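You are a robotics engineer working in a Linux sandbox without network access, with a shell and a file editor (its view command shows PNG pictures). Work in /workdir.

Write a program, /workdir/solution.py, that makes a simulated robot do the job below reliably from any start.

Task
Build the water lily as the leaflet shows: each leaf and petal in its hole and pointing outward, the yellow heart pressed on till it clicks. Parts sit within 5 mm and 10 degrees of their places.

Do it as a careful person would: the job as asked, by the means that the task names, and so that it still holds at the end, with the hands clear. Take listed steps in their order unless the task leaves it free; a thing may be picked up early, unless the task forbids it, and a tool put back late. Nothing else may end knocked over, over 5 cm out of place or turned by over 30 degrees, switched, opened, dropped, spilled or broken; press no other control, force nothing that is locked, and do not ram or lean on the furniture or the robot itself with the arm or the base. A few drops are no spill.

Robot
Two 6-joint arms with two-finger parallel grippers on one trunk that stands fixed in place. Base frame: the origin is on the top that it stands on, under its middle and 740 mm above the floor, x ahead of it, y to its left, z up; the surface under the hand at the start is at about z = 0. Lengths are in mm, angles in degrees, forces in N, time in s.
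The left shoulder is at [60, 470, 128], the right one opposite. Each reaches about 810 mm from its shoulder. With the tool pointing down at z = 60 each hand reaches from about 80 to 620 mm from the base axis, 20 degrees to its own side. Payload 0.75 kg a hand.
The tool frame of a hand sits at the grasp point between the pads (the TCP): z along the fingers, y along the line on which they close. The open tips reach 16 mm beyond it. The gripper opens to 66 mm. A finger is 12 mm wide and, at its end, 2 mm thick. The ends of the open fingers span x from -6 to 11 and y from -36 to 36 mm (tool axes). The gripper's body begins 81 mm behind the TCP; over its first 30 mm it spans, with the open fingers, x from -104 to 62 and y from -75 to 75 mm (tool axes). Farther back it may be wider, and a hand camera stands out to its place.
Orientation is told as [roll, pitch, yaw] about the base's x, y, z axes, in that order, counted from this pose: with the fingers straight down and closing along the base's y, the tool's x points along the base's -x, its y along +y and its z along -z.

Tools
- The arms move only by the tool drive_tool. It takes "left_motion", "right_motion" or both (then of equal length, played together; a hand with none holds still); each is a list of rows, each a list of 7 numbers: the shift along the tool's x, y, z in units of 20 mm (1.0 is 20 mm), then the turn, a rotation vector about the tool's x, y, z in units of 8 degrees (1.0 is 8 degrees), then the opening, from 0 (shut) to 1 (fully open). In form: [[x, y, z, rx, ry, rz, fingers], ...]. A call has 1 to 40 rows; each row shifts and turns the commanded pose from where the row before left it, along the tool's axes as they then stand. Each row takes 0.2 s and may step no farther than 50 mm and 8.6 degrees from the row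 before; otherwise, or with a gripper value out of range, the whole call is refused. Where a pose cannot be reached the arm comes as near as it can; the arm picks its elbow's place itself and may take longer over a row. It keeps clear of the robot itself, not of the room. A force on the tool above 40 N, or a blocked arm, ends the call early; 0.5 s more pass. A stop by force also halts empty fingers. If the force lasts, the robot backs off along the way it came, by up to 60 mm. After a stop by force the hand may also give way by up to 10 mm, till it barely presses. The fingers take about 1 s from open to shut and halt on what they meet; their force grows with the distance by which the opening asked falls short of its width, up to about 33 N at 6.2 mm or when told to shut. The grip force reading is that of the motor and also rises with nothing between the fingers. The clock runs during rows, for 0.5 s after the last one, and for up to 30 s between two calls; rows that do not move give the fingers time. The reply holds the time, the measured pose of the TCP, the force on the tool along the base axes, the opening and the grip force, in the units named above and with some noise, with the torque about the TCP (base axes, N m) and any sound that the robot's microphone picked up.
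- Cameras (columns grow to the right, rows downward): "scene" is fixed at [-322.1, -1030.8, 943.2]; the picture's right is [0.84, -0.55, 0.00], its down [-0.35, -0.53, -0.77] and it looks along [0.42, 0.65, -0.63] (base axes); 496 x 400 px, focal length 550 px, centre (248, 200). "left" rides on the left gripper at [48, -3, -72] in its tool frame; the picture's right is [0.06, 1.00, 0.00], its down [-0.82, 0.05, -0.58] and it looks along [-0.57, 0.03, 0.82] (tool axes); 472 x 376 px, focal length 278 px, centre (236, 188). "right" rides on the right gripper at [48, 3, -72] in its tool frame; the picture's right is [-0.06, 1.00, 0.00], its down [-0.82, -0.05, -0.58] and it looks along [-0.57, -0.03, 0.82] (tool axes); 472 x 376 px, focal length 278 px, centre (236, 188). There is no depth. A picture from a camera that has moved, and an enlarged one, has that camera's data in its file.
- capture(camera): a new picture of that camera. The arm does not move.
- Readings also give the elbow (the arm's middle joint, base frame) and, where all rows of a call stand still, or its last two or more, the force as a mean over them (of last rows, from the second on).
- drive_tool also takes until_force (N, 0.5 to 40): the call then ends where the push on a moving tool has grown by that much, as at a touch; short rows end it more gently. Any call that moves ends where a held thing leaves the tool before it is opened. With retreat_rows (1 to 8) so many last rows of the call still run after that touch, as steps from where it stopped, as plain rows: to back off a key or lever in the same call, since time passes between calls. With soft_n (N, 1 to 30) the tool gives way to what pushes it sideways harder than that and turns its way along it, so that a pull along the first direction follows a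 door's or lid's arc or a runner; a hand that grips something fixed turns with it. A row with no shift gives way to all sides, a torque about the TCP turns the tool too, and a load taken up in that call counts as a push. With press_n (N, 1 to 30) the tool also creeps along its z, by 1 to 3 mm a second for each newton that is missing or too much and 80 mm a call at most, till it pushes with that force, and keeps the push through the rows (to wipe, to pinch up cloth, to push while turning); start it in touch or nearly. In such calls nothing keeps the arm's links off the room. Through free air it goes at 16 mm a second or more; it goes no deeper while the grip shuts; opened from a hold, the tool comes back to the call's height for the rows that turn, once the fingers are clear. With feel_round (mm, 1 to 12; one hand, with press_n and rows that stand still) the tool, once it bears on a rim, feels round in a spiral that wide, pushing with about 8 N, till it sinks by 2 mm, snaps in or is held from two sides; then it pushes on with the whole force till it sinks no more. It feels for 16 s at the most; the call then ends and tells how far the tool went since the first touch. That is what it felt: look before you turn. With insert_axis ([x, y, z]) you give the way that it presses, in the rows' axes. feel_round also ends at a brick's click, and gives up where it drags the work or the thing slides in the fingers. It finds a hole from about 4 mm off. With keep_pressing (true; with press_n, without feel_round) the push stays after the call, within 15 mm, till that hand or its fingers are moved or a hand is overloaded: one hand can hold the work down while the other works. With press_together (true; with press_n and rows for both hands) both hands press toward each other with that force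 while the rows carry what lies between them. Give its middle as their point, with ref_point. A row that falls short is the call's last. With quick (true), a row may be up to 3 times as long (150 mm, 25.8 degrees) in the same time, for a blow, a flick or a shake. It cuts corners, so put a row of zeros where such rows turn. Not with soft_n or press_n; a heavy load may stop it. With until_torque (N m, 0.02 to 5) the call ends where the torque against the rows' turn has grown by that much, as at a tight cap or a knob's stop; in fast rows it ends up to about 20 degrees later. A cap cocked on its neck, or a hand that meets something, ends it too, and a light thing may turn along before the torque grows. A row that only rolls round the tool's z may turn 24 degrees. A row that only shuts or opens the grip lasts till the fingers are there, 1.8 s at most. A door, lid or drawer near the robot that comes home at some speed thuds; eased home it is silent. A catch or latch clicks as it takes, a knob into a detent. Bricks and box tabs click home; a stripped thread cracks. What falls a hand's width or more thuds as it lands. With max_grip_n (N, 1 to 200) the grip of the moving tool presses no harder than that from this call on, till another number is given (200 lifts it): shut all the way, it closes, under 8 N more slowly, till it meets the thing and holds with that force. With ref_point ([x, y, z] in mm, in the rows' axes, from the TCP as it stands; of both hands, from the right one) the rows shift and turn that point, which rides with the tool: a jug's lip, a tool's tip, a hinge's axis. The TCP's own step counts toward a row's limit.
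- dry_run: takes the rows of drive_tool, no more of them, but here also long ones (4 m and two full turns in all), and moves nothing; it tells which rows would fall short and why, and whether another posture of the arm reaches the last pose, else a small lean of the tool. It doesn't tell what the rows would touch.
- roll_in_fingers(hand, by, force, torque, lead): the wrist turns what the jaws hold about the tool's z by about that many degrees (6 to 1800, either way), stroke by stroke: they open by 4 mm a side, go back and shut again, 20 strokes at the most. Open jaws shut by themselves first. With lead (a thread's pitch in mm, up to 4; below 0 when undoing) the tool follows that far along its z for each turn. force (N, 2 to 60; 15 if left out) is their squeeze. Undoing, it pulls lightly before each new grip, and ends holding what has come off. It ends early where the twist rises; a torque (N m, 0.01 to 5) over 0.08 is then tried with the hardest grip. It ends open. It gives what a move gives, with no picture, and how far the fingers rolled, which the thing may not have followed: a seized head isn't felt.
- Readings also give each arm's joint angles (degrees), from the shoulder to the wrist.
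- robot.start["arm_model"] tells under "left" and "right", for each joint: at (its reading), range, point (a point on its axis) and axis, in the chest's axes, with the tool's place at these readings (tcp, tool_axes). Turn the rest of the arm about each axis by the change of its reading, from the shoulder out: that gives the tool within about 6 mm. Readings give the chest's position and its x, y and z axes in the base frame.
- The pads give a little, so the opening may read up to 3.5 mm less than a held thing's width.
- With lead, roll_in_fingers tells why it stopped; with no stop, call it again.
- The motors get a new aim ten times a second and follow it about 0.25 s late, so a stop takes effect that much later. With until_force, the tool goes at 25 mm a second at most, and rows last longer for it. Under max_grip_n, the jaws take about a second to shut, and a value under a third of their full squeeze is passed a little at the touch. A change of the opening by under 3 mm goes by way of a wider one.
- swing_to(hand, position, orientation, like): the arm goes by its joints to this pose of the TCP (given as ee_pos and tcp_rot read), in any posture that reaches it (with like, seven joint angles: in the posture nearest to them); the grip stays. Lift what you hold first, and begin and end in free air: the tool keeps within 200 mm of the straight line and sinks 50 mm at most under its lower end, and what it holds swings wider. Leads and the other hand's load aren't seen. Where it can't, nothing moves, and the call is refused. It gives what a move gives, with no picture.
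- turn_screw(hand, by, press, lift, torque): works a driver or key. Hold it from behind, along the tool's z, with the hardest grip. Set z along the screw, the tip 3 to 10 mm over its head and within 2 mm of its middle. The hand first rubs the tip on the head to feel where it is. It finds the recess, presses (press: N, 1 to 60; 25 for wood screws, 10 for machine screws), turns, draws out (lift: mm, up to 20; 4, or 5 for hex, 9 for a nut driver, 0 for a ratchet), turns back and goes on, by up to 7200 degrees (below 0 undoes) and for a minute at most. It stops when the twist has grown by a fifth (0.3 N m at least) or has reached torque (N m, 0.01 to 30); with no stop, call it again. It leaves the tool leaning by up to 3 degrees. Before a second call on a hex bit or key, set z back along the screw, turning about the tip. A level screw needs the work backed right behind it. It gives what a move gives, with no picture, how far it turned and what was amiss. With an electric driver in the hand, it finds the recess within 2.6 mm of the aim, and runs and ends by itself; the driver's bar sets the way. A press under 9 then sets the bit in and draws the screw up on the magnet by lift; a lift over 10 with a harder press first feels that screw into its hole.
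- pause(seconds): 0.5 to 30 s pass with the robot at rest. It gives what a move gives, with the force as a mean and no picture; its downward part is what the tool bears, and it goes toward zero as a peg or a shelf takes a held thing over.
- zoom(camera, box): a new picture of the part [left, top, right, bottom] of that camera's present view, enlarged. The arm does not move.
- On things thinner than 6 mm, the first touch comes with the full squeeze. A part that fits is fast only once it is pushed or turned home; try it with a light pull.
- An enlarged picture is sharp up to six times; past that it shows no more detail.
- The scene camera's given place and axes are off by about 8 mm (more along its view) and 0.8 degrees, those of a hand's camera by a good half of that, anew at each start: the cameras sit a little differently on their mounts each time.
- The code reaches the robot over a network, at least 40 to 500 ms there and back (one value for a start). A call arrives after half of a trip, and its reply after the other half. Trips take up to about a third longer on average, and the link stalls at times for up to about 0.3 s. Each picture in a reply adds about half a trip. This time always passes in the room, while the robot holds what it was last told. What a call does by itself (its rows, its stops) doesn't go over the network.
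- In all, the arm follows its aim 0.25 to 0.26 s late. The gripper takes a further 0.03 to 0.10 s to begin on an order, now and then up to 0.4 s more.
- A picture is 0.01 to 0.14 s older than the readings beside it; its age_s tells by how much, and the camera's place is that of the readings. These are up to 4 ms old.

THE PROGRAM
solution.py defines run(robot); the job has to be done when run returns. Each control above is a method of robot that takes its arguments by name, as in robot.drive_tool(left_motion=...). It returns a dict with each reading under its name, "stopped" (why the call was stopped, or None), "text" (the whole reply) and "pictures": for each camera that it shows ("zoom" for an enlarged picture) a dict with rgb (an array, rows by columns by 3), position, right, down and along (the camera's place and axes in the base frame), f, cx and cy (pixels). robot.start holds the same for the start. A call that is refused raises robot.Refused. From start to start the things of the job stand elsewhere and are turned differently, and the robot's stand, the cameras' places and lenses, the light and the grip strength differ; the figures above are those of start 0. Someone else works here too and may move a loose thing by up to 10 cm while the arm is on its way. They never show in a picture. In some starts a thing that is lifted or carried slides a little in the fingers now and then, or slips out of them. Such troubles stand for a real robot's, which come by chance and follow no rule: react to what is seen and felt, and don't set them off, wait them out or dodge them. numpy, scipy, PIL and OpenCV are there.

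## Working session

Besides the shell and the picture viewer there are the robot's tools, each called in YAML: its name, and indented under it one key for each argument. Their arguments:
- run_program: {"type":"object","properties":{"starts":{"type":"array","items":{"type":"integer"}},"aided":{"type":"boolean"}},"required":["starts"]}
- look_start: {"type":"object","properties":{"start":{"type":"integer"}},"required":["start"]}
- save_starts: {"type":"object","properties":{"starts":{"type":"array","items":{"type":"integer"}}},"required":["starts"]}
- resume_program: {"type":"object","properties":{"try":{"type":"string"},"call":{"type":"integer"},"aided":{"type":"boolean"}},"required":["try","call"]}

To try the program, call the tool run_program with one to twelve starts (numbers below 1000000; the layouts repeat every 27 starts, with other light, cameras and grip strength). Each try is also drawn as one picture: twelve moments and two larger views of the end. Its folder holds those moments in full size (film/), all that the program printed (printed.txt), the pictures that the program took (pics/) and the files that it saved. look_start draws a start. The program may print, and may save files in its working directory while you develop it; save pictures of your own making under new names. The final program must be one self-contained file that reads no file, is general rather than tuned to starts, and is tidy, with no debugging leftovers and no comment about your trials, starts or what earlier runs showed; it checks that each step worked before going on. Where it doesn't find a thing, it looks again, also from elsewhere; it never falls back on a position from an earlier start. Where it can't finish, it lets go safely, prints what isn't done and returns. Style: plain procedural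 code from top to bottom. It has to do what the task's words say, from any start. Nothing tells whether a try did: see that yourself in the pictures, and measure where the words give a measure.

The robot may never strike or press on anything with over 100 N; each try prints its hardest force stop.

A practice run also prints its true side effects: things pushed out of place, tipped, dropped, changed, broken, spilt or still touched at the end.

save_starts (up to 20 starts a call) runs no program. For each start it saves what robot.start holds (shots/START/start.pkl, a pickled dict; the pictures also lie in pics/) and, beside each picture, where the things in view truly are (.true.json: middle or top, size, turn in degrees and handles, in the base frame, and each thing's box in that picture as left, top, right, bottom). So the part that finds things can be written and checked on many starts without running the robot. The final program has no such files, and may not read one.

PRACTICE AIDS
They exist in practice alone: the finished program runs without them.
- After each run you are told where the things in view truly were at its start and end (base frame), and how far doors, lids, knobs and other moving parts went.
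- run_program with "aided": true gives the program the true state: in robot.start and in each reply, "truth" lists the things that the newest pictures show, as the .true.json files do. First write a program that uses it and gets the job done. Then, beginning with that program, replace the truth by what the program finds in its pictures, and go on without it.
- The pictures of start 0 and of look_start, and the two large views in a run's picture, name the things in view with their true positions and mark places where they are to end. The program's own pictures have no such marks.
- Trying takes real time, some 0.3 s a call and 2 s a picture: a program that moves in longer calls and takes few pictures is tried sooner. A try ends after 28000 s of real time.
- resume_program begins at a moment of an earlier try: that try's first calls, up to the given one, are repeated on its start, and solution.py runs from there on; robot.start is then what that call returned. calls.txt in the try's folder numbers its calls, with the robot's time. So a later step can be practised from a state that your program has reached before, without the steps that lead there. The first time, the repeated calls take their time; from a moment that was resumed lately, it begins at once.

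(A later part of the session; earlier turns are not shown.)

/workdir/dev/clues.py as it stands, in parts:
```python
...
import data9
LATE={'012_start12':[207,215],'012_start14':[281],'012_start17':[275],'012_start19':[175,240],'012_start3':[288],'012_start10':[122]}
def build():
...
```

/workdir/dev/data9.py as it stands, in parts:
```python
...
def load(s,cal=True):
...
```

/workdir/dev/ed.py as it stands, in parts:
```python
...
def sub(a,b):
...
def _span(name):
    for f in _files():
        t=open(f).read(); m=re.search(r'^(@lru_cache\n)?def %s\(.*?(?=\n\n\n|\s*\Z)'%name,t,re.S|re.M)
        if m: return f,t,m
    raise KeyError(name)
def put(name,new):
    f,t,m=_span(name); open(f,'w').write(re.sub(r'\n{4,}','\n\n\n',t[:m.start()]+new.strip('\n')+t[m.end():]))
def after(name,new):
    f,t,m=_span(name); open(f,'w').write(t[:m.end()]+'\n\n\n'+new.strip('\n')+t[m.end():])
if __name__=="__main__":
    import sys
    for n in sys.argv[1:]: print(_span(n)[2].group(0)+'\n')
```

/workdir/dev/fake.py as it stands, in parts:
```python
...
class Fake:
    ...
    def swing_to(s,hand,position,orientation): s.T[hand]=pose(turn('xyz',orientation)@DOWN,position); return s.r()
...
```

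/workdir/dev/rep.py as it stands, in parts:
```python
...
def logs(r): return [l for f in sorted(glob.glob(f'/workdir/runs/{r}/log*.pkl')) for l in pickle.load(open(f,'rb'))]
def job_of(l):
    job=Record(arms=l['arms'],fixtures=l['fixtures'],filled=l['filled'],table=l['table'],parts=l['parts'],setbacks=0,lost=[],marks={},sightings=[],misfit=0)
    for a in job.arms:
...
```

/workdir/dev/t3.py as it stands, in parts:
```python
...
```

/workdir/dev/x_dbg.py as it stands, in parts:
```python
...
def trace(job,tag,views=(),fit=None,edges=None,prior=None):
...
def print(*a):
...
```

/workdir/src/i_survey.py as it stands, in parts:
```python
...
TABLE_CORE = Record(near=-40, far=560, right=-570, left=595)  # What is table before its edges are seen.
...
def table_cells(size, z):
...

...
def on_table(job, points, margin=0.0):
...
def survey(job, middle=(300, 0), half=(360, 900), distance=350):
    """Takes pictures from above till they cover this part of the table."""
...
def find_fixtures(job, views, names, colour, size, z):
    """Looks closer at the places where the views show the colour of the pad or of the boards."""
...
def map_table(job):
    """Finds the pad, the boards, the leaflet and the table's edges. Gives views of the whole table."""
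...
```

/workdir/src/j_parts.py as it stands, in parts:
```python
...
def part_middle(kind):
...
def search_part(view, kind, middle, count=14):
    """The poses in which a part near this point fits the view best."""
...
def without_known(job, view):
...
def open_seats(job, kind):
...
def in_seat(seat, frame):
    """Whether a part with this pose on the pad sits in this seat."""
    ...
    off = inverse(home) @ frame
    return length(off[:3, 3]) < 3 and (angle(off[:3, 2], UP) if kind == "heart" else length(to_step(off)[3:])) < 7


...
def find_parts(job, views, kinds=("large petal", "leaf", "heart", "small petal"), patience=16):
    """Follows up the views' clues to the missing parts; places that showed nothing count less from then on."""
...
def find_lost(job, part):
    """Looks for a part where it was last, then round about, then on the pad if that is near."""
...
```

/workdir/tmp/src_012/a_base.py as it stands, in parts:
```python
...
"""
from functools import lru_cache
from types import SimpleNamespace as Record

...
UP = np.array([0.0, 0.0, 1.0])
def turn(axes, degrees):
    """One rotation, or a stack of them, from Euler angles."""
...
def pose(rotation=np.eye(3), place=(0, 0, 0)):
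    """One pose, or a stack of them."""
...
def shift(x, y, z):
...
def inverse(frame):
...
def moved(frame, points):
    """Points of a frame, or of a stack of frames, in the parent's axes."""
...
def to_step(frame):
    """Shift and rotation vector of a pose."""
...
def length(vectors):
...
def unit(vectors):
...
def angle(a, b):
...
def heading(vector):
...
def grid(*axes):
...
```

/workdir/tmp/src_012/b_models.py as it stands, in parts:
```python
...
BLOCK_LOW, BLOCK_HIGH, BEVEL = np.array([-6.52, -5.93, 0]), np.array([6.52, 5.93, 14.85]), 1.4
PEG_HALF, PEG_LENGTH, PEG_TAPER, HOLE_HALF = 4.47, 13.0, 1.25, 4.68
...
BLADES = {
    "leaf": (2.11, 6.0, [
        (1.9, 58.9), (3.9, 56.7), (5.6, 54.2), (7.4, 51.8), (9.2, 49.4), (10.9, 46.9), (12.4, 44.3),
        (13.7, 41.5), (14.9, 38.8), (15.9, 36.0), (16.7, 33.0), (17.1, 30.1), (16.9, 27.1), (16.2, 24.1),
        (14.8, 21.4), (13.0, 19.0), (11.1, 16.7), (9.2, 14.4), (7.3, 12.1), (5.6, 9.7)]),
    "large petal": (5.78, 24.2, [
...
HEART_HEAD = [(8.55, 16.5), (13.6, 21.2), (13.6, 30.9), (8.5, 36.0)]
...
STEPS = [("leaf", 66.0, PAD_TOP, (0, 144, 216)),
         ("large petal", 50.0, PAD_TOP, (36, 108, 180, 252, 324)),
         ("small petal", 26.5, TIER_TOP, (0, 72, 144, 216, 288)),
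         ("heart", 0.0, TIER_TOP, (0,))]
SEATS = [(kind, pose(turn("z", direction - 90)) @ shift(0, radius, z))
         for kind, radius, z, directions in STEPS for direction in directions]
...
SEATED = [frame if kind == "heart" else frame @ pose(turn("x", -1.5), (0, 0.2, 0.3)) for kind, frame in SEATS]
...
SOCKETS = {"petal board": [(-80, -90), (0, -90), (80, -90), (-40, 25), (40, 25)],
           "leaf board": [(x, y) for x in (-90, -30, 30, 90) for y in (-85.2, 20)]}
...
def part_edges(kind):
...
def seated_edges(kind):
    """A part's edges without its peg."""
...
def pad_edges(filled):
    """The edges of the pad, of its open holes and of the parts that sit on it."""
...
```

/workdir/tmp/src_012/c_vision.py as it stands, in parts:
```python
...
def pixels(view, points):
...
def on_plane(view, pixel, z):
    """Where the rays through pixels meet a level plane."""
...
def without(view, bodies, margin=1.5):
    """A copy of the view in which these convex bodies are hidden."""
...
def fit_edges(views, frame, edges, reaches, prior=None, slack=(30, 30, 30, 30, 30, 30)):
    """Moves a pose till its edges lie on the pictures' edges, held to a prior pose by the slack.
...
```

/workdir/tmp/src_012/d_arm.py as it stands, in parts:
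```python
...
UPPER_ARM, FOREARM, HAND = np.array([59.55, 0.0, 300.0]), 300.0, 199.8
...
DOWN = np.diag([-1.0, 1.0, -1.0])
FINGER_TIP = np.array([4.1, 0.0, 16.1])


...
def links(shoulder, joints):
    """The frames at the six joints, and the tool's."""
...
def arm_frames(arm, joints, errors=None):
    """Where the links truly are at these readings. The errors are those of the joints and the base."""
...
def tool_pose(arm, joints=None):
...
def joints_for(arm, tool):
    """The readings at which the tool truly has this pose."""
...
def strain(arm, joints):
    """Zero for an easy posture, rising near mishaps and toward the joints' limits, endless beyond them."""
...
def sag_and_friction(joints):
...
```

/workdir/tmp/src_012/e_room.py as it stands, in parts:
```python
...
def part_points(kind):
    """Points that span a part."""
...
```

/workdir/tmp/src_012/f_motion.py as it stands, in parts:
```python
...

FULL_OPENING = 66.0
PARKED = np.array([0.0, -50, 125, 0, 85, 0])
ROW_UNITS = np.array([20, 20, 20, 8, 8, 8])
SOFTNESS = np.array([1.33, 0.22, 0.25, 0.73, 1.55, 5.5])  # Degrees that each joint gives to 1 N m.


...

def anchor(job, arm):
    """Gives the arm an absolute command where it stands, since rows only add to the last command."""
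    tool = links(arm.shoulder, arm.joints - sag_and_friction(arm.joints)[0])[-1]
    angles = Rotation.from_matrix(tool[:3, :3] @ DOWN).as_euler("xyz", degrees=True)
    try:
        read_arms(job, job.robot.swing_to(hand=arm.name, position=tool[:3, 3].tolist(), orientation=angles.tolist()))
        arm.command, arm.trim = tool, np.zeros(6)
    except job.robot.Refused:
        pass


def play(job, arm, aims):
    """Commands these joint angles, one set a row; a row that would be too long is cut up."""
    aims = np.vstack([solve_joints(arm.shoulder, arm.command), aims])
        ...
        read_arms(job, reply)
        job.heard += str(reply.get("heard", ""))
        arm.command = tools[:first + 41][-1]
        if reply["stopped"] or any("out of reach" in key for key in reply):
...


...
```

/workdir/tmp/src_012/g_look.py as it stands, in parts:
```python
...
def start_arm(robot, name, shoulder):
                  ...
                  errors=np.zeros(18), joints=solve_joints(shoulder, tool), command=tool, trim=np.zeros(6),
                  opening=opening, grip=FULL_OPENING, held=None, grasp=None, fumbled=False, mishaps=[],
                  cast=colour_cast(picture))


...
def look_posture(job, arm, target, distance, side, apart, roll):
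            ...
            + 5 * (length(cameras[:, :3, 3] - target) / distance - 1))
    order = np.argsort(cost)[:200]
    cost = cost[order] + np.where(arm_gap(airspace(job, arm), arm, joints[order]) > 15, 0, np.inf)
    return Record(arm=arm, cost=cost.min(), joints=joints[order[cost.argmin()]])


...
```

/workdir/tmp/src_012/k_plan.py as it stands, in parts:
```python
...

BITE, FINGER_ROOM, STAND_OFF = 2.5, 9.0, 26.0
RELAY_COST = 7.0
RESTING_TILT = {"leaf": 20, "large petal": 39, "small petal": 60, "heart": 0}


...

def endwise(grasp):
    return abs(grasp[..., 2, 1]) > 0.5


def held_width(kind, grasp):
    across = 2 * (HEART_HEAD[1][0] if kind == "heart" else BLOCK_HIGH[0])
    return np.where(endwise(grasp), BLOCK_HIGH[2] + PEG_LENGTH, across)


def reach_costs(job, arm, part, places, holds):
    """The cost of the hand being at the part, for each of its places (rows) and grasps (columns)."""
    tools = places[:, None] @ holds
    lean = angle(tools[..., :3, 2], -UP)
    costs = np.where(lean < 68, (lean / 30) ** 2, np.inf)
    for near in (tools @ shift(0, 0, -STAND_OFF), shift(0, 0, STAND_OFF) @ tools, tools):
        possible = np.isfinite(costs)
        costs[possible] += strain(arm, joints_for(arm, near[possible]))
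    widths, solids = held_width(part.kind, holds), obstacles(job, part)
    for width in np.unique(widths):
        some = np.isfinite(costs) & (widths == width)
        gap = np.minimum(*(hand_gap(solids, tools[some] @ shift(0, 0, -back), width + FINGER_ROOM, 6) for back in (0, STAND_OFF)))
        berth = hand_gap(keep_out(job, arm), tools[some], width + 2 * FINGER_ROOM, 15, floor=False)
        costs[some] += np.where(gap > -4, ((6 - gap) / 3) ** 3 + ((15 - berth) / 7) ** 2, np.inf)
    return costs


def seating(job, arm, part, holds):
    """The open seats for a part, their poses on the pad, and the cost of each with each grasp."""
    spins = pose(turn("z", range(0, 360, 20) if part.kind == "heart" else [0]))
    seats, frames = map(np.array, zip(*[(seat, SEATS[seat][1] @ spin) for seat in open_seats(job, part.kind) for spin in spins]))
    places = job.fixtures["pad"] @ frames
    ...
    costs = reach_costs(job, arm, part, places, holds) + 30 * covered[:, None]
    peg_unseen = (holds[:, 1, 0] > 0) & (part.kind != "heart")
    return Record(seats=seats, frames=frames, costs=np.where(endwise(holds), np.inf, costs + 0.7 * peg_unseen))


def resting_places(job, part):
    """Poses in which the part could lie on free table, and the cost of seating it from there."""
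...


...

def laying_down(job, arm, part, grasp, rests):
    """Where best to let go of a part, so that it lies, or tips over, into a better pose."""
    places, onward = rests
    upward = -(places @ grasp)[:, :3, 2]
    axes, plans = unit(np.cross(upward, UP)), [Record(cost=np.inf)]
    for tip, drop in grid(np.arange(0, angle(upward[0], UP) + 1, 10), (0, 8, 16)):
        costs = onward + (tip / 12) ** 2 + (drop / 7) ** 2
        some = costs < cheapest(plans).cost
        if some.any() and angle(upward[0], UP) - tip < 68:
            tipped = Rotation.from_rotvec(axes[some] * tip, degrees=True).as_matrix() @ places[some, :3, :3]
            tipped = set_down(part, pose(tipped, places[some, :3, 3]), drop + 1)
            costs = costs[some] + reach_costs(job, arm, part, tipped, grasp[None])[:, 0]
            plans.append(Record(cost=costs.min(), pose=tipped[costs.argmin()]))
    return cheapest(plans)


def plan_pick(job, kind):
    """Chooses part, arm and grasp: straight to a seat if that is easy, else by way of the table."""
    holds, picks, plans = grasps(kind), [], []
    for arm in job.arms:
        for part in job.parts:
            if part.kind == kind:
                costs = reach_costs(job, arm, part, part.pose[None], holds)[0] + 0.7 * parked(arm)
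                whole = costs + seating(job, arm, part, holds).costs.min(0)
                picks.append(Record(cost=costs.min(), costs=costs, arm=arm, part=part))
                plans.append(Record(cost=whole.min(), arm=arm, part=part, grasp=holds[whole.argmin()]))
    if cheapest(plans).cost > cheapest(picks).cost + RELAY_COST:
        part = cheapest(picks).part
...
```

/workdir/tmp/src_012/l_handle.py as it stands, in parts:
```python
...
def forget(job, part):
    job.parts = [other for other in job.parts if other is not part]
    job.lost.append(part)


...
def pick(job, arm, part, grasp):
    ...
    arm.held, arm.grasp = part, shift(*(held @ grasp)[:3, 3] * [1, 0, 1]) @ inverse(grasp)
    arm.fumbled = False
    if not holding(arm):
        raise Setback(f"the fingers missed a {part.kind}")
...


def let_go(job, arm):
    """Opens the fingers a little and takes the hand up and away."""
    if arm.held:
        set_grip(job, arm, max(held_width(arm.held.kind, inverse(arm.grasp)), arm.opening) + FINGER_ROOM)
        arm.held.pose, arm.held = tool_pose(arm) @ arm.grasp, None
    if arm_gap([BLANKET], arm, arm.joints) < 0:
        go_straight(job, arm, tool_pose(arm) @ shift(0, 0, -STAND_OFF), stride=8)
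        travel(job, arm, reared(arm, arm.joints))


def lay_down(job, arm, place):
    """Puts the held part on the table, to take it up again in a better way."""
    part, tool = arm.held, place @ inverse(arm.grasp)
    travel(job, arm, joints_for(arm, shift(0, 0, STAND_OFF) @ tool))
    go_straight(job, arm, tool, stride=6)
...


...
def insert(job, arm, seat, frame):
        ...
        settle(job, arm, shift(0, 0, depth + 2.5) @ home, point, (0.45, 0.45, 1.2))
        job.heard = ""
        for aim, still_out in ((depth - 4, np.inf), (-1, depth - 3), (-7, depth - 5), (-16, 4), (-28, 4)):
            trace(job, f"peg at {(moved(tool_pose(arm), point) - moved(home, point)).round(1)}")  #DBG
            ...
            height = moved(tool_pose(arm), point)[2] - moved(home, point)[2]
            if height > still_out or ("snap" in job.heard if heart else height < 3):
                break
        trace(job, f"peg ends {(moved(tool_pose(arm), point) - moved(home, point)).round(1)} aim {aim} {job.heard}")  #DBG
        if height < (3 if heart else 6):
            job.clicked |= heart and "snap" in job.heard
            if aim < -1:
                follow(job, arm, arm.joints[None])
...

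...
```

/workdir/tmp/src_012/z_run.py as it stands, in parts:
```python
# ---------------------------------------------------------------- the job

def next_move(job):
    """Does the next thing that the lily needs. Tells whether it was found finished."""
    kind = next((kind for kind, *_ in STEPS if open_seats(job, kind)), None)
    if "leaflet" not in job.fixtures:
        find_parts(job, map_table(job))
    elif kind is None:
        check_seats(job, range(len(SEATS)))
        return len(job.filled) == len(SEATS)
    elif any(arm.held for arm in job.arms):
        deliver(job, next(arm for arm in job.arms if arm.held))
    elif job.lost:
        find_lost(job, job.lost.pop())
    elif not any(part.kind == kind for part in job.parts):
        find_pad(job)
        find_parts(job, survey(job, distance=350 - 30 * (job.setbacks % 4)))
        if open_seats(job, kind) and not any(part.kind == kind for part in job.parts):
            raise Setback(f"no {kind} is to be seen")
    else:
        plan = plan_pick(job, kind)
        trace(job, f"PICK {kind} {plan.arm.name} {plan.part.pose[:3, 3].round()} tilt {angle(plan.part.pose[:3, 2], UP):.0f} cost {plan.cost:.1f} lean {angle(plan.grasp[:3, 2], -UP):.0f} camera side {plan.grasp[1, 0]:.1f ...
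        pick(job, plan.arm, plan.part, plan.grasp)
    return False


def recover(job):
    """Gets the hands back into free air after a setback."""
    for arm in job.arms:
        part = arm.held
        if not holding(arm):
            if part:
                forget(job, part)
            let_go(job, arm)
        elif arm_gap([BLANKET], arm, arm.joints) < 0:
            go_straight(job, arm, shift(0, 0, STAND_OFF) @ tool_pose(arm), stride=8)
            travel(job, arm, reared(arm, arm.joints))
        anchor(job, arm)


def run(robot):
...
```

```bash
cd /workdir/dev; pkill -f t3.py; cat > e2.py <<'E'
from ed import *
put('inspect','''
def match_part(views, kind, spot):
    """The best fit to all the views of a part near this spot."""
    fit = best_fit(fit_edges(views, guess.pose, part_edges(kind), (4, 3, 3, 2, 2, 1, 1, 0.6, 0.6))
                   for view in views for guess in search_part(view, kind, spot)[:3])
    return Record(kind=kind, **vars(fit))


def inspect(job, kind, spot):
    """Looks at a spot from two sides for a part, likely of this kind. Tells whether it found one."""
    views, arms, side, apart = [], job.arms, UP, 0
    while len(views) < 2:
        arm = look_at(job, arms, spot, 200, side, apart)
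        if not arm:
            return False
        views.append(without_known(job, snap(job, arm, spot, 70)))
        fit = match_part(views, kind, spot)
        trace(job, f"inspect {kind}", views, fit, part_edges(kind))  #DBG
        if fit.share < 0.42 and len(views) == 1:
            return False
        spot = moved(fit.pose, part_middle(kind))
        spot = on_plane(views[-1], pixels(views[-1], spot), np.clip(spot[2], 10, 50))
        arms, side, apart = [arm], views[-1].camera[:3, 3] - spot, 38
    if fit.share < 0.75:
        fit = best_fit([fit] + [match_part(views, other, spot) for other, *_ in STEPS if other != kind])
        trace(job, f"taken as {fit.kind}", views, fit, part_edges(fit.kind))  #DBG
    if fit.share < 0.48:
        return False
    seats = [seat for seat in open_seats(job, fit.kind) if in_seat(seat, inverse(job.fixtures["pad"]) @ fit.pose)]
    loose = not seats and fit.amount > 40 and -5 < moved(fit.pose, part_points(fit.kind))[:, 2].min() < 60
    job.filled.update(seats)
    if loose:
        job.parts.append(Record(kind=fit.kind, pose=fit.pose))
    return bool(seats or loose)
''')
sub("""    return length(off[:3, 3]) < 3 and (angle(off[:3, 2], UP) if kind == "heart" else length(to_step(off)[3:])) < 7""",
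"""    return length(off[:3, 3]) < 3.8 and (angle(off[:3, 2], UP) if kind == "heart" else length(to_step(off)[3:])) < 8""")
sub("""    order = np.argsort(cost)[:200]
    cost = cost[order] + np.where(arm_gap(airspace(job, arm), arm, joints[order]) > 15, 0, np.inf)
    return Record(arm=arm, cost=cost.min(), joints=joints[order[cost.argmin()]])
""","""    for some in np.array_split(np.argsort(cost), 10):
        clear = some[arm_gap(airspace(job, arm), arm, joints[some]) > 15]
        if len(clear):
            return Record(arm=arm, cost=cost[clear[0]], joints=joints[clear[0]])
    return Record(cost=np.inf)
""")
put('arm_gap','''
def forearm_gap(solids, arm, joints):
    return gaps(solids, moved(arm_frames(arm, joints)[3], grid(np.arange(-FOREARM, 1, 30), [0], [0])), 36).min(-1)


def arm_gap(solids, arm, joints):
    """How far the forearm, the hand, open or as it is, and what it holds are from the nearest thing."""
    tools = tool_pose(arm, joints)
    found = [forearm_gap(solids, arm, joints), hand_gap(solids, tools, arm.opening), hand_gap(solids, tools, FULL_OPENING)]
    if arm.held:
        found.append(gaps(solids, moved(tools @ arm.grasp, part_points(arm.held.kind))).min(-1))
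    return np.min(found, 0)
''')
sub("FULL_OPENING = 66.0\n","")
sub("FINGER_TIP = np.array([4.1, 0.0, 16.1])\n","FINGER_TIP, FULL_OPENING = np.array([4.1, 0.0, 16.1]), 66.0\n")
sub("""SOFTNESS = np.array([1.33, 0.22, 0.25, 0.73, 1.55, 5.5])  # Degrees that each joint gives to 1 N m.
""","")
put('anchor','''
def anchor(job, arm):
    """Gives the arm an absolute command where it stands, since rows only add to the last command."""
    joints = arm.joints - sag_and_friction(arm.joints)[0]
    tool = links(arm.shoulder, joints)[-1]
    angles = Rotation.from_matrix(tool[:3, :3] @ DOWN).as_euler("xyz", degrees=True)
    like = np.insert(joints * ([-1, 1, 1, -1, 1, -1] if arm.name == "left" else 1), 2, 0)
    if arm_gap(keep_out(job, arm), arm, joints) > 0:
        with suppress(job.robot.Refused):
            read_arms(job, job.robot.swing_to(hand=arm.name, position=tool[:3, 3].tolist(),
                                              orientation=angles.tolist(), like=like.tolist()))
            arm.command, arm.trim = tool, np.zeros(6)
''')
sub("from functools import lru_cache\n","from contextlib import suppress\nfrom functools import lru_cache\n")
sub("""        job.heard += str(reply.get("heard", ""))
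""","""        job.clicked |= any(sound in str(reply.get("heard")) for sound in ("snap", "click"))
""")
sub("""RELAY_COST = 7.0
RESTING_TILT = {"leaf": 20, "large petal": 39, "small petal": 60, "heart": 0}
""","""RELAY_COST = 7.0  # For laying a part down and taking it up again.
# How far a part at rest is tilted: the way it is best seated from, and another way in which it stays put.
RESTING_TILTS = {"leaf": (20, 174), "large petal": (39, 200), "small petal": (60, 213), "heart": (0, 75)}
""")
put('grasps','''
@lru_cache
def grasps(kind):
    """Grasps across the heart's head; across a block's sides, from its top to the peg's end, or from front to back."""
    hand = pose(DOWN) @ shift(-FINGER_TIP[0], 0, BITE - FINGER_TIP[2])
    if kind == "heart":
        return pose(turn("ZY", grid(range(0, 360, 15), range(-180, 180, 15))), (0, 0, 26.5)) @ hand
    leans = np.arange(BLADES[kind][1] - 42, 225, 5)
    sides = pose(turn("XZ", grid(leans, (90, 270))), BLOCK_HIGH * UP / 2)
    ends = pose(turn("ZYZ", grid(range(160, 381, 10), [90], (90, 270))), (BLOCK_HIGH - PEG_LENGTH) * UP / 2)
    faces = pose(turn("YZ", grid(np.r_[-70:-39:5, 40:71:5], (0, 180))), 0.75 * BLOCK_HIGH * UP)
    return np.concatenate([sides, ends, faces] if kind == "leaf" else [sides, ends]) @ hand
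''')
put('endwise','')
sub("np.where(endwise(grasp), BLOCK_HIGH[2] + PEG_LENGTH, across)","np.where(abs(grasp[..., 2, 1]) > 0.5, BLOCK_HIGH[2] + PEG_LENGTH, across)")
put('reach_costs','''
def reach_costs(job, arm, part, places, holds):
    """The cost of the hand being at the part, for each of its places (rows) and grasps (columns)."""
    tools = places[:, None] @ holds
    backed, lifted = tools @ shift(0, 0, -STAND_OFF), shift(0, 0, STAND_OFF) @ tools
    lean = angle(tools[..., :3, 2], -UP)
    costs = np.where(lean < MOST_LEAN, (lean / 30) ** 2, np.inf)
    for near in (backed, lifted, tools):
        some = np.isfinite(costs)
        costs[some] += strain(arm, joints_for(arm, near[some]))
    widths, solids, body = held_width(part.kind, holds), obstacles(job, part), keep_out(job, arm)
    for width in np.unique(widths):
        some = np.isfinite(costs) & (widths == width)
        gap = np.minimum(*(hand_gap(solids, near[some], width + FINGER_ROOM, 6) for near in (tools, backed)))
        costs[some] += np.where(gap > -4, ((6 - gap) / 3) ** 3, np.inf)
    some = np.isfinite(costs)
    berths = [hand_gap(body, near[some], FULL_OPENING, 14, floor=False) for near in (tools, backed)]
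    berths += [forearm_gap(body, arm, joints_for(arm, near[some])) for near in (tools, backed)]
    costs[some] += ((14 - np.min(berths, 0)) / 4.5) ** 3
    return costs
''')
sub("BITE, FINGER_ROOM, STAND_OFF = 2.5, 9.0, 26.0","BITE, FINGER_ROOM, STAND_OFF, MOST_LEAN = 2.5, 9.0, 26.0, 68.0")
sub("""    peg_unseen = (holds[:, 1, 0] > 0) & (part.kind != "heart")
    return Record(seats=seats, frames=frames, costs=np.where(endwise(holds), np.inf, costs + 0.7 * peg_unseen))
""","""    if part.kind != "heart":
        across_sides, peg_unseen = abs(holds[:, 0, 1]) > 0.7, holds[:, 1, 0] > 0
        costs = np.where(across_sides, costs + 0.7 * peg_unseen, np.inf)
    return Record(seats=seats, frames=frames, costs=costs)
""")
put('resting_places','''
def awkwardness(kind):
    """For each grasp, the cost of the tipping that is left to a part when a leaning hand lays it down."""
    upright = turn("x", RESTING_TILTS[kind][0]) @ UP
    return (np.maximum(angle(-grasps(kind)[:, :3, 2], upright) - 45, 0) / 12) ** 2


def resting_places(job, part, tilt):
    """Poses in which the part could lie on free table at this tilt, and the cost of going on from there."""
    spots = table_cells(25, 0).reshape(-1, 3)
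    spots = spots[on_table(job, spots, 130) & (spots[:, 0] > 100) & (spots[:, 0] < TABLE_CORE.far - 110)]
    room = gaps(obstacles(job, part), spots + 5 * UP, cap=70, floor=False)
    order = np.argsort(abs(spots[:, 1]) / 10 - room)
    spots = np.vstack([spots[order[:40]], spots[order[40:][room[order[40:]] > 50][::5]]])
    lying = pose(turn("x", -tilt)) @ shift(*-part_middle(part.kind) / 2)
    places = set_down(part, (pose(turn("z", range(0, 360, 30)), spots[:, None]) @ lying).reshape(-1, 4, 4), 0)
    holds, onward = grasps(part.kind), np.inf
    lean = angle((lying @ holds)[:, :3, 2], -UP)
    for arm in job.arms:
        after = np.minimum(seating(job, arm, part, holds).costs.min(0), 5 * RELAY_COST + awkwardness(part.kind))
        best = np.argsort(np.where(lean < 56, after + (lean / 30) ** 2, np.inf))[:16]
        onward = np.minimum(onward, (reach_costs(job, arm, part, places, holds[best]) + after[best]).min(1))
    room = gaps(obstacles(job, part), moved(places, part_points(part.kind)), cap=30, floor=False).min(-1)
    return Record(places=places, costs=onward + ((30 - room) / 12) ** 3)
''')
put('laying_down','''
def laying_down(job, arm, part, grasp, rests):
    """Where best to let go of a part, so that it lies, or tips over, into one of these resting places."""
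    upward = -(rests.places @ grasp)[:, :3, 2]
    axes, lean, plans = unit(np.cross(upward, UP)), angle(upward[0], UP), []
    for tip, drop in grid(np.arange(0, min(lean, 72) + 1, 8), (0, 8, 16)):
        costs = rests.costs + (tip / 12) ** 2 + (drop / 7) ** 2
        some = costs + ((lean - tip) / 30) ** 2 < cheapest(plans).cost
        if some.any() and lean - tip < MOST_LEAN:
            tipped = Rotation.from_rotvec(axes[some] * tip, degrees=True).as_matrix() @ rests.places[some, :3, :3]
            tipped = set_down(part, pose(tipped, rests.places[some, :3, 3]), drop + 1)
            costs = costs[some] + reach_costs(job, arm, part, tipped, grasp[None])[:, 0]
            plans.append(Record(cost=costs.min(), pose=tipped[costs.argmin()]))
    return cheapest(plans)


def plan_relay(job, part, picks):
    """The best way to lay a part down after one of these picks; in the other resting pose only if need be."""
    plans = []
    for tilt in RESTING_TILTS[part.kind]:
        if picks and cheapest(plans).cost > 2 * RELAY_COST:
            rests = resting_places(job, part, tilt)
            for pick in picks:
                laying = laying_down(job, pick.arm, part, pick.grasp, rests)
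                plans.append(Record(**{**vars(pick), **vars(laying), "cost": pick.cost + RELAY_COST + laying.cost}))
    return cheapest(plans)
''')
put('plan_pick','''
def plan_pick(job, parts):
    """Chooses part, arm and grasp: straight to a seat if that is easy, else by way of the table."""
    picks, plans = [], []
    for arm in job.arms:
        for part in parts:
            holds = grasps(part.kind)
            costs = reach_costs(job, arm, part, part.pose[None], holds)[0] + 0.7 * parked(arm)
            whole = costs + seating(job, arm, part, holds).costs.min(0)
            plans.append(Record(cost=whole.min(), arm=arm, part=part, grasp=holds[whole.argmin()]))
            picks += [Record(cost=costs[i], arm=arm, part=part, grasp=holds[i])
                      for i in {costs.argmin(), *np.argsort(costs + awkwardness(part.kind))[:6]} if np.isfinite(costs[i])]
    if cheapest(plans).cost > cheapest(picks).cost + RELAY_COST:
        part = cheapest(picks).part
        plans.append(plan_relay(job, part, [pick for pick in picks if pick.part is part]))
    return cheapest(plans)
''')
put('forget','''
def strike_off(job, part):
    job.parts = [other for other in job.parts if other is not part]


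def forget(job, part):
    """Marks a part as one that has to be looked for."""
    strike_off(job, part)
    job.lost.append(part)
''')
sub("    arm.fumbled = False\n","    arm.fumbled, arm.taken_at = False, tool_pose(arm)\n")
sub("held=None, grasp=None, fumbled=False, mishaps=[],\n                  cast=","held=None, grasp=None, taken_at=None, fumbled=False,\n                  mishaps=[], cast=")
put('lay_down','''
def lay_down(job, arm, tool):
    """Lets go of the held part at this pose of the tool. The next time, another place will be tried."""
    part = arm.held
    travel(job, arm, joints_for(arm, shift(0, 0, STAND_OFF) @ tool))
    go_straight(job, arm, tool, stride=6)
    arm.mishaps.append(arm.joints)
    let_go(job, arm)
    forget(job, part)
''')
put('let_go','''
def let_go(job, arm):
    """Opens the fingers a little and takes the hand up and away."""
    if arm.held:
        part, arm.held = arm.held, None
        part.pose = tool_pose(arm) @ arm.grasp
        forget(job, part)
        set_grip(job, arm, max(held_width(part.kind, inverse(arm.grasp)), arm.opening) + FINGER_ROOM)
    if arm_gap([BLANKET], arm, arm.joints) < 0:
        go_straight(job, arm, tool_pose(arm) @ shift(0, 0, -STAND_OFF), stride=8)
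        travel(job, arm, reared(arm, arm.joints))
''')
sub("""    part = arm.held
    travel(job, arm, joints_for(arm, shift(0, 0, STAND_OFF) @ tool))""","""    travel(job, arm, joints_for(arm, shift(0, 0, STAND_OFF) @ tool))""")
sub("""    let_go(job, arm)
    forget(job, part)


""","""    let_go(job, arm)


""")
put('strike_off','')
sub("    strike_off(job, part)\n","    job.parts = [other for other in job.parts if other is not part]\n")
sub("""        job.heard = ""
""","""        job.clicked = job.checked = False
""")
sub("""("snap" in job.heard if heart else height < 3)""","(job.clicked if heart else height < 3)")
sub("aim {aim} {job.heard}","aim {aim} {job.clicked}")
sub("""        if height < (3 if heart else 6):
            job.clicked |= heart and "snap" in job.heard
""","""        if job.clicked or height < (3 if heart else 6):
""")
sub("""            forget(job, part)
            job.filled.add(seat)
""","""            job.lost.pop()
            job.filled.add(seat)
""")
put('check_seats','''
def press_heart(job):
    """Presses with shut fingers on a heart that sits on its pin but has not clicked."""
    find_pad(job)
    top = moved(job.fixtures["pad"] @ SEATED[-1], HEART_HEAD[-1][1] * UP)
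    arm = look_at(job, job.arms, top, 190)
    if arm:
        tool = pose(turn("z", heading(top - arm.shoulder)) @ DOWN, top) @ shift(*-FINGER_TIP)
        arm.grip = 0
        travel(job, arm, joints_for(arm, shift(0, 0, STAND_OFF) @ tool))
        go_straight(job, arm, shift(0, 0, 7) @ tool, stride=6)
        settle(job, arm, shift(0, 0, 7) @ tool, FINGER_TIP, (1, 1, 2))
        for aim in (-7, -16, -28):
            if not job.clicked:
                go_straight(job, arm, shift(0, 0, aim) @ tool, stride=2.5)
        let_go(job, arm)
    if not job.clicked:
        raise Setback("the heart did not click")


def check_seats(job, seats):
    """Looks whether these parts sit in their places; one that is not seen there counts as lost."""
    for _ in range(2):
        middle = moved(job.fixtures["pad"], np.mean([SEATED[seat][:3, 3] for seat in seats], 0) / 2)
        arm = look_at(job, job.arms, middle, 190 + 4 * len(seats))
        if arm:
            view = without_loose(job, snap(job, arm))
            pad = refit(view, job.fixtures["pad"], pad_edges(job.filled), 12, (5, 5, 5, 2, 2, 4))
            trace(job, "pad after", [view], pad, pad_edges(job.filled), job.fixtures["pad"])  #DBG
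            if pad.share > 0.6:
                break
        find_pad(job)
    else:
        raise Setback("the lily is not to be seen well")
    note_sighting(job, "pad", view, pad)
    for seat in seats:
        kind = SEATS[seat][0]
        others = [moved(pad.pose @ SEATED[other], part_points(SEATS[other][0])) for other in job.filled
                  if other > seat and SEATS[other][0] != kind]
        fit = refit(without(view, others, 0.5), pad.pose @ SEATED[seat], seated_edges(kind), 3, (0.5, 0.5, 3, 1.5, 1.5, 1.5))
        trace(job, f"seated {seat}", [view], fit, seated_edges(kind), pad.pose @ SEATED[seat])  #DBG
        if fit.amount > 12 and (fit.share < 0.5 or not in_seat(seat, inverse(pad.pose) @ fit.pose)):
            job.filled.remove(seat)
            forget(job, Record(kind=kind, pose=fit.pose))
''')
put('deliver','''
def deliver(job, arm, wanted):
    """Seats the held part if it is wanted now and can well be seated the way it is held; else lays it down."""
    take_turn(job, arm)
    travel(job, arm, reared(arm, arm.joints))
    check_hold(job, arm)
    part, grasp = arm.held, inverse(arm.grasp)
    options = seating(job, arm, part, grasp[None])
    best, cost = options.costs.argmin(), options.costs.min() if wanted and not arm.fumbled else np.inf
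    relay = plan_relay(job, part, [Record(cost=0, arm=arm, grasp=grasp)] if cost > RELAY_COST else [])
    trace(job, f"deliver seat {options.seats[best]} cost {cost:.1f}" + (f" lay down {relay.cost:.1f} {relay.pose[:3, 3].round()} up {relay.pose[2, :3].round(1)}" if relay.cost < cost else ""))  #DBG
    if relay.cost < cost:
        lay_down(job, arm, relay.pose @ grasp)
    elif np.isfinite(cost):
        insert(job, arm, options.seats[best], options.frames[best])
    else:
        lay_down(job, arm, shift(0, 0, 3) @ arm.taken_at)
''')
open('/workdir/src/z_run.py','w').write('''# ---------------------------------------------------------------- the job

PATIENCE = 48  # Moves to spend on one part; a setback counts as three.


def look_again(job, kind):
    """Finds the pad, the boards and the loose parts of this kind anew, from other places than before."""
    job.parts = [part for part in job.parts if part.kind != kind]
    find_pad(job)
    views = survey(job, distance=350 - job.effort * 13 % 100)
    find_fixtures(job, views, list(SOCKETS), "grey", 230, 8)
    find_parts(job, views)


def fetch(job, kind):
    """Takes up a part of this kind, or else one that lies in the way of such a part."""
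    parts = [part for part in job.parts if part.kind == kind]
    plan = plan_pick(job, parts)
    if np.isinf(plan.cost):
        plan = plan_pick(job, [other for other in job.parts if other.kind != kind and open_seats(job, other.kind)
                               and any(length((other.pose - part.pose)[:3, 3]) < 90 for part in parts)])
    if np.isinf(plan.cost):
        look_again(job, kind)
        raise Setback(f"there was no {kind} to pick up")
    trace(job, f"PICK {plan.part.kind} {plan.arm.name} {plan.part.pose[:3, 3].round()} tilt {angle(plan.part.pose[:3, 2], UP):.0f} cost {plan.cost:.1f} lean {angle(plan.grasp[:3, 2], -UP):.0f} {'xyz'[abs(plan.grasp[:3, 1]).argmax()]}")  #DBG
    pick(job, plan.arm, plan.part, plan.grasp)


def next_move(job):
    """Does the next thing that the lily needs. Tells whether the work has ended, with the hands clear."""
    kind = next((kind for kind, *_ in STEPS if open_seats(job, kind)), None)
    holder = next((arm for arm in job.arms if arm.held), None)
    if holder:
        deliver(job, holder, wanted=holder.held.kind == kind and job.effort < PATIENCE)
    elif job.effort >= PATIENCE or not kind and job.clicked and job.checked:
        for arm in job.arms:
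            park(job, arm)
        return True
    elif "leaflet" not in job.fixtures:
        find_parts(job, map_table(job))
    elif job.lost:
        find_lost(job, job.lost.pop())
    elif kind:
        fetch(job, kind)
    elif not job.checked:
        check_seats(job, range(len(SEATS)))
        job.checked = True
    else:
        job.checked = False
        press_heart(job)
    return False


def recover(job):
    """Gets the hands back into free air after a setback."""
    for arm in job.arms:
        if not holding(arm):
            let_go(job, arm)
        elif arm_gap([BLANKET], arm, arm.joints) < 0:
            go_straight(job, arm, shift(0, 0, STAND_OFF) @ tool_pose(arm), stride=8)
            travel(job, arm, reared(arm, arm.joints))
        anchor(job, arm)


def report(job):
    undone = [f"{len(open_seats(job, kind))} x {kind} not in place" for kind, *_ in STEPS if open_seats(job, kind)]
    if not job.clicked:
        undone.append("the heart has not clicked")
    print("Not done: " + ", ".join(undone) + "." if undone else "The water lily is built.")


def run(robot):
    arms = [start_arm(robot, "left", (60, 470, 128)), start_arm(robot, "right", (60, -470, 128))]
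    job = Record(robot=robot, arms=arms, table=TABLE_CORE, fixtures={}, marks={}, sightings=[], misfit=0.0,
                 parts=[], lost=[], blanks=[], filled=set(), effort=0, clicked=False, checked=False)
    upset, most_filled = True, 0
    while job.effort < PATIENCE + 15:
        try:
            if upset:
                recover(job)
            upset = False
            if next_move(job):
                break
        except (Setback, robot.Refused) as setback:
            print(f"Setback: {setback}.")
            upset = True
            for arm in arms:
                arm.mishaps.append(arm.joints)
        job.effort += 3 if upset else 1
        if len(job.filled) > most_filled:
            most_filled, job.effort = len(job.filled), 0
            for arm in arms:
                arm.mishaps = []
    report(job)
''')
E
python e2.py; cat build.py; cat fake.py | head -50; cat t_dry.py | head -40
```

```text
import glob,sys,re
t="".join(open(f).read().rstrip("\n")+"\n\n\n" for f in sorted(glob.glob('/workdir/src/[a-z]_*.py')))
t=re.sub(r'#(BLADES|END)\n','',t)
if len(sys.argv)<2: t="".join(l for l in t.splitlines(True) if '#DBG' not in l)
for f in sys.argv[1:]: t+=open(f).read()+"\n"
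open('/workdir/solution.py','w').write(t.rstrip("\n")+"\n")
from common import *
class Fake:
    class Refused(Exception): pass
    def __init__(s,n):
        s.start=pickle.load(open(f'/workdir/shots/{n}/start.pkl','rb')); from layouts import truth; s.start['truth']=truth(n); s.T={h:rpose(s.start,h) for h in SH}; s.t=0
    def r(s):
        o=dict(stopped=None,text='',truth=s.start['truth'])
        for h in SH: o|={h+'_ee_pos':s.T[h][:3,3],h+'_tcp_rot':Rotation.from_matrix(s.T[h][:3,:3]@DOWN).as_euler('xyz',degrees=True),h+'_opening':66}
        return o
    def swing_to(s,hand,position,orientation): s.T[hand]=pose(turn('xyz',orientation)@DOWN,position); return s.r()
    def drive_tool(s,**k):
        for h in SH:
            for row in k.get(h+'_motion',[]):
                st=np.array(row[:6])*ROW_UNITS; assert length(st[:3])<50 and length(st[3:])<8.6,st; s.T[h]=s.T[h]@from_step(st); s.t+=.2
        return s.r()
    def capture(s,camera): print(camera,round(s.t),s.T[camera][:3,3],solve_joints(SH[camera],s.T[camera]).round()); return dict(pictures={camera:s.start['pictures'][camera]},truth=s.start['truth'])
    def zoom(s,camera,box): return dict(pictures={'zoom':s.capture(camera)['pictures'][camera]},truth=s.start['truth'])
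if __name__=="__main__":
    os.chdir('/workdir/tmp'); g={}; exec(compile(open('../solution.py').read(),'../solution.py','exec'),g); g['run'](Fake(int(sys.argv[1])))
from common import *
import re,collections
B=[]
for s in (2,23):
  for h,m,T,t in pickle.load(open(f'../runs/011_start{s}/dry.pkl','rb')):
    g=re.search(r"\(row (\d+): .*?short by ([\d.]+)",t)
    if g and int(g[1])>3:
        k=int(g[1])-1; P=T[k].copy(); P[:3,3]+=unit(T[k-1][:3,3]-P[:3,3])*min(float(g[2]),8)*.8; B.append((s,h,m,P))
if __name__=="__main__":
  M,S=hand_balls(22); im=np.full((500,1200,3),255,np.uint8)
  for s,h,m,P in B:
    X=moved(P,M)
    for x,r in zip(X,S):
        if not m:
            x=x-SH[h]*[1,1,0]; cv2.circle(im,(int(length(x[:2])*1.5),int(480-1.5*x[2])),int(1.5*r),(0,0,0),-1)
            if 60<x[2]<130: cv2.circle(im,(int(750+x[0]),int(250-x[1])),int(r),(255,0,0),-1) if x[0]<150 else 0
        elif abs(x[1])<15+r*.3 and x[0]<100: cv2.circle(im,(int(1100+x[0]),int(480-x[2])),int(r),(0,0,255) if s==2 else (0,160,0),-1)
  for r in range(0,200,20): cv2.line(im,(int(r*1.5),0),(int(r*1.5),480),(0,200,255)); cv2.line(im,(0,int(480-1.5*r)),(300,int(480-1.5*r)),(0,200,255))
  for r in (50,100): cv2.circle(im,(750,250),r,(0,200,255))
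  cv2.line(im,(1100,480),(1100,420),(0,0,0)); cv2.line(im,(1100,420),(1100-169,420-362),(0,0,0))
  cv2.imwrite('../tmp/m.png',im)
```

```bash
cd /workdir/dev; python - <<'E'
from ed import *
sub("        job.clicked = job.checked = False\n","        job.checked, job.clicked = False, job.clicked and not heart\n")
sub("        if job.clicked or height < (3 if heart else 6):","        if (job.clicked or height < 3) if heart else height < 6:")
sub("""        if fit.amount > 12 and (fit.share < 0.5 or not in_seat(seat, inverse(pad.pose) @ fit.pose)):
""","""        sits = fit.share > 0.5 and in_seat(seat, inverse(pad.pose) @ fit.pose) or kind == "heart" and job.clicked
        if fit.amount > 12 and not sits:
""")
t=open('rep.py').read().replace("setbacks=0,","effort=0,blanks=[],clicked=False,"); open('rep.py','w').write(t+'')
t=open('rep.py').read().replace("def job_of","def log(r,i): return pickle.load(open(f'/workdir/runs/{r}/log{i//40:02d}.pkl','rb'))[i%40]\ndef job_of"); open('rep.py','w').write(t)
E
cat > t4.py <<'E'
from rep import *
np.set_printoptions(precision=1,suppress=True,linewidth=200)
def show(r,i):
    l=log(r,i); job=job_of(l); w=l['text'].split(); kind=w[4] if w[4] in('leaf','heart') else w[4]+' petal'
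    for a in job.arms: a.mishaps=[]
    t0=time.time(); p=plan_pick(job,[x for x in job.parts if x.kind==kind])
    if np.isinf(p.cost): return print(r,i,'none')
    pc=reach_costs(job,p.arm,p.part,p.part.pose[None],p.grasp[None])[0,0]
    s=f"{r[9:]} {i} {kind[:3]} {p.arm.name[0]} {p.part.pose[:2,3].round()} up{p.part.pose[2,:3]} cost {p.cost:.1f} pick {pc:.1f} {'xyz'[abs(p.grasp[:3,1]).argmax()]} lean {angle((p.part.pose@p.grasp)[:3,2],-UP):.0f}"
    if hasattr(p,'pose'): s+=f" -> {p.pose[:3,3].round()} up{p.pose[2,:3]} lean {angle((p.pose@p.grasp)[:3,2],-UP):.0f} tips {[round(angle(p.pose[2,:3],turn('x',t)@UP)) for t in RESTING_TILTS[kind]]} drop {moved(p.pose,part_points(kind))[:,2].min():.0f}"
    print(s,f'{time.time()-t0:.0f}s',flush=True)
if __name__=="__main__":
  C=[(0,76),(0,85),(0,112),(0,121),(11,74),(11,100),(10,173),(6,79),(6,64),(8,261),(8,272),(3,304),(3,313),(14,297),(14,333),(14,344),(14,353),(19,185),(19,241),(0,306),(0,448),(12,323)]
  for s,i in C[int(sys.argv[1])::2]: show(f'012_start{s}',i)
E
python t4.py 0 > ../tmp/c0.txt 2>&1 & python t4.py 1 > ../tmp/c1.txt 2>&1; wait; cat ../tmp/c[01].txt
```

```text
0 76 lea r [ 282. -461.] up[ 1.   0.3 -0. ] cost 19.7 pick 7.1 y lean 28 -> [ 140. -163.   14.] up[ 0.1 -0.3  0.9] lean 63 tips [8, 154] drop 1 5s
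0 112 lea r [ 71. -90.] up[1.  0.3 0. ] cost 50.5 pick 25.4 z lean 4 -> [ 429. -618.   22.] up[ 0.6 -0.1  0.8] lean 57 tips [40, 141] drop 9 4s
11 74 lea r [ 444. -275.] up[1.  0.3 0. ] cost 18.2 pick 3.1 z lean 45 -> [108. 164.  24.] up[ 0.4 -0.5  0.8] lean 56 tips [24, 137] drop 1 3s
10 173 lar l [194. 364.] up[ 0.   0.4 -0.9] cost 73.5 pick 0.0 x lean 6 -> [178. -42.  17.] up[ 0.   0.3 -0.9] lean 7 tips [161, 0] drop 1 4s
6 64 lea r [ 378. -236.] up[-0.3 -0.3  0.9] cost 14.7 pick 11.8 x lean 24 3s
8 272 sma r [  84. -136.] up[-0.   0.6 -0.8] cost 36.8 pick 2.1 x lean 43 -> [ 104. -107.   54.] up[-0.  -1.  -0.3] lean 63 tips [48, 105] drop 9 4s
3 313 sma r [ 100. -181.] up[-0.  -0.9  0.5] cost 12.5 pick 0.0 x lean 1 -> [179.  18.  11.] up[ 0.  -0.9  0.5] lean 1 tips [0, 153] drop 1 4s
14 333 hea l [472. 142.] up[ 0.7  0.1 -0.7] cost 22.9 pick 4.4 y lean 51 -> [165. 617.  18.] up[ 0.4 -0.9  0.2] lean 52 tips [78, 24] drop 9 9s
14 353 hea r [104. -74.] up[0.8 0.5 0.3] cost 15.0 pick 1.1 y lean 18 -> [340. 100.   4.] up[0.4 0.1 0.9] lean 51 tips [24, 82] drop 1 7s
19 241 lar l [214. 479.] up[-0.1  0.3 -0.9] cost 74.5 pick 0.8 x lean 21 -> [100. 225.  17.] up[ 0.   0.3 -0.9] lean 17 tips [161, 0] drop 1 2s
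0 448 sma r [ 471. -287.] up[-0.  -0.9  0.5] cost 10.0 pick 0.0 x lean 1 -> [ 383. -589.   11.] up[ 0.  -0.9  0.5] lean 1 tips [0, 153] drop 1 2s
0 85 lea r [  85. -628.] up[1.  0.3 0. ] cost 39.2 pick 14.1 z lean 5 -> [ 429. -618.   22.] up[ 0.6 -0.1  0.8] lean 57 tips [40, 141] drop 9 3s
0 121 lea r [ 538. -477.] up[ 0.9  0.3 -0. ] cost 19.1 pick 2.2 z lean 39 -> [ 108. -164.   29.] up[ 0.4 -0.4  0.8] lean 59 tips [24, 140] drop 9 4s
11 100 lea l [ 18. 102.] up[1.  0.3 0. ] cost 41.0 pick 17.1 z lean 4 -> [204. 593.  22.] up[ 0.6 -0.1  0.8] lean 57 tips [40, 141] drop 9 3s
6 79 lea r [ 503. -197.] up[-0.  -0.1 -1. ] cost 27.4 pick 4.8 x lean 55 -> [201. -57.  48.] up[-0.  -0.9  0.5] lean 59 tips [40, 114] drop 1 2s
8 261 sma r [ 160. -133.] up[ 0.  1. -0.] cost 109.8 pick 42.2 x lean 49 -> [201.  -6.  17.] up[ 0.   0.5 -0.8] lean 8 tips [153, 0] drop 1 4s
3 304 sma r [ 208. -231.] up[-0.   0.6 -0.8] cost 36.5 pick 7.1 x lean 48 -> [ 197. -261.   42.] up[-0.  -1.  -0.2] lean 66 tips [40, 113] drop 1 5s
14 297 sma l [393. -89.] up[1.  0.2 0.2] cost 37.0 pick 18.3 z lean 34 -> [126. 668.  22.] up[ 0.3 -0.9  0.4] lean 57 tips [16, 147] drop 9 5s
14 344 hea r [267.  76.] up[ 0.  0. -1.] cost 16.1 pick 2.5 x lean 46 -> [383. 121.  11.] up[-0.  -1.   0.1] lean 52 tips [83, 8] drop 1 7s
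19 185 lar l [477. 274.] up[-0.   0.3 -1. ] cost 28.7 pick 5.5 x lean 58 -> [153. 258.  49.] up[-0.  -1.   0.2] lean 58 tips [40, 121] drop 1 3s
0 306 lar l [326. 413.] up[ 0.  -0.6  0.8] cost 9.0 pick 0.0 x lean 2 -> [127.  -8.  13.] up[ 0.  -0.6  0.8] lean 2 tips [0, 161] drop 1 2s
12 323 sma r [ 385. -331.] up[ 0.  1. -0.] cost 75.7 pick 8.1 x lean 48 -> [176.  19.  17.] up[ 0.   0.5 -0.8] lean 8 tips [153, 0] drop 1 4s
```

```bash
cd /workdir/dev; python - <<'E'
from ed import *
sub("    leans = np.arange(BLADES[kind][1] - 42, 225, 5)\n","    slope = BLADES[kind][1]\n    leans = np.arange(slope - 42, max(slope + 205, 225), 5)\n")
after('grasps','''
def endwise(grasp):
    """Whether a finger is under the peg; a part let go from such a grasp tends to tumble."""
    return abs(grasp[..., 2, 1]) > 0.5
''')
sub("np.where(abs(grasp[..., 2, 1]) > 0.5, BLOCK_HIGH[2] + PEG_LENGTH, across)","np.where(endwise(grasp), BLOCK_HIGH[2] + PEG_LENGTH, across)")
sub("holds)[0] + 0.7 * parked(arm)\n","holds)[0] + 0.7 * parked(arm) + 20 * endwise(holds)\n")
sub("np.r_[-70:-39:5, 40:71:5]","np.r_[-80:-34:5, 35:81:5]")
E
cat > t5.py <<'E'
from t4 import *
for s,i in [(0,76),(0,121),(11,74),(11,201),(25,76),(8,261),(12,323),(26,262),(0,379)]:
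    try: show(f'012_start{s}',i)
    except Exception as e: print(s,i,repr(e))
job=job_of(log('012_start10',189)); t0=time.time()
for a in job.arms: a.mishaps=[]
for x in range(-40,700,60):
    print(''.join('%2s'%('#' if np.isinf(c) else '.' if c<8 else int(min(c/4,9))) for c in [min(look_posture(job,a,np.array([x,y,15.]),200,UP,0,None).cost for a in job.arms if a.shoulder[1]*y>=0) for y in range(-640,860,60)]))
print(time.time()-t0)
E
python t5.py
```

```text
0 76 lea r [ 282. -461.] up[ 1.   0.3 -0. ] cost 19.7 pick 7.1 y lean 28 -> [ 140. -163.   14.] up[ 0.1 -0.3  0.9] lean 63 tips [8, 154] drop 1 4s
0 121 lea r [ 538. -477.] up[ 0.9  0.3 -0. ] cost 39.1 pick 2.2 z lean 39 -> [ 108. -164.   29.] up[ 0.4 -0.4  0.8] lean 59 tips [24, 140] drop 9 4s
11 74 lea r [ 444. -275.] up[1.  0.3 0. ] cost 18.7 pick 4.1 y lean 21 -> [208. 161.  15.] up[ 0.4 -0.3  0.9] lean 52 tips [24, 147] drop 1 3s
11 201 lea l [ 56. 216.] up[1.  0.3 0. ] cost 15.5 pick 1.6 y lean 17 -> [115. 163.  15.] up[ 0.3 -0.3  0.9] lean 65 tips [16, 151] drop 1 3s
012_start25 76 none
8 261 sma l [ 160. -133.] up[ 0.  1. -0.] cost 70.4 pick 2.5 x lean 24 -> [226.  -6.  16.] up[ 0.   0.7 -0.8] lean 25 tips [161, 8] drop 1 5s
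12 323 sma r [ 385. -331.] up[ 0.  1. -0.] cost 70.5 pick 1.5 x lean 18 -> [ 153. -150.   16.] up[-0.   0.7 -0.8] lean 30 tips [161, 8] drop 1 4s
26 262 sma r [ 202. -163.] up[-0.9  0.4  0. ] cost 40.3 pick 2.8 z lean 44 -> [128. 225.  17.] up[-0.4 -0.8  0.4] lean 49 tips [24, 141] drop 1 5s
0 379 lar l [404.  28.] up[ 0.9  0.4 -0. ] cost 40.8 pick 1.8 z lean 34 -> [ 153. -183.   22.] up[ 0.5 -0.6  0.6] lean 52 tips [32, 141] drop 1 3s
 . . . . . . . . . . . . . . . . . . . . . . . . .
 . . . . . . . . . . . . . . . . . . . . . . . . .
 . . . . . . . . . . . . . . . . . . . . . . . . .
 . . . . . . . . . . . . . . . . . . . . . . . . .
 . . . . . . . . . . . . . . . . . . . . . . . . .
 . . . . . . . . . . . . . . . . . . . . . . . . .
 . . . . . . . . . . . . . . . . . . . . . . . . .
 . . . . . . . . . . . . . . . . . . . . . . . . .
 . . . . . . . . . . . . . . . . . . . . . . . . .
 . . . . . . . . . . . . . . . . . . . . . . . . .
 . . . . . . . . . . . . . . . . . . . . . . . . .
 . . . . . . . . . . . . . . . . . . . . . . . . .
 . . . . . . . . . . 2 3 3 3 3 3 2 . . . . . . . .
2.5698232650756836
```

```bash
cd /workdir/dev; sed -i 's/def swing_to(s,hand,position,orientation)/def swing_to(s,hand,position,orientation,like=None)/' fake.py; python build.py x_dbg.py; cd ..; python -c "
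import ast,builtins,sys
t=ast.parse(open('solution.py').read())
import symtable
s=symtable.symtable(open('solution.py').read(),'s','exec'); G={x.get_name() for x in s.get_symbols() if x.is_assigned() or x.is_imported() or x.is_namespace()}|set(dir(builtins)); U=set()
def w(s):
    for x in s.get_symbols():
        if x.is_global() and x.is_referenced():
            U.add(x.get_name())
            if x.get_name() not in G: print('undefined',s.get_name(),x.get_name())
    for c in s.get_children(): w(c)
w(s); print('unused',G-U-set(dir(builtins)))
" | tee /dev/stderr >/dev/null; grep -n "job\.setbacks\|job\.heard\|RESTING_TILT\b" solution.py
```

```text
unused {'flattened'}
```

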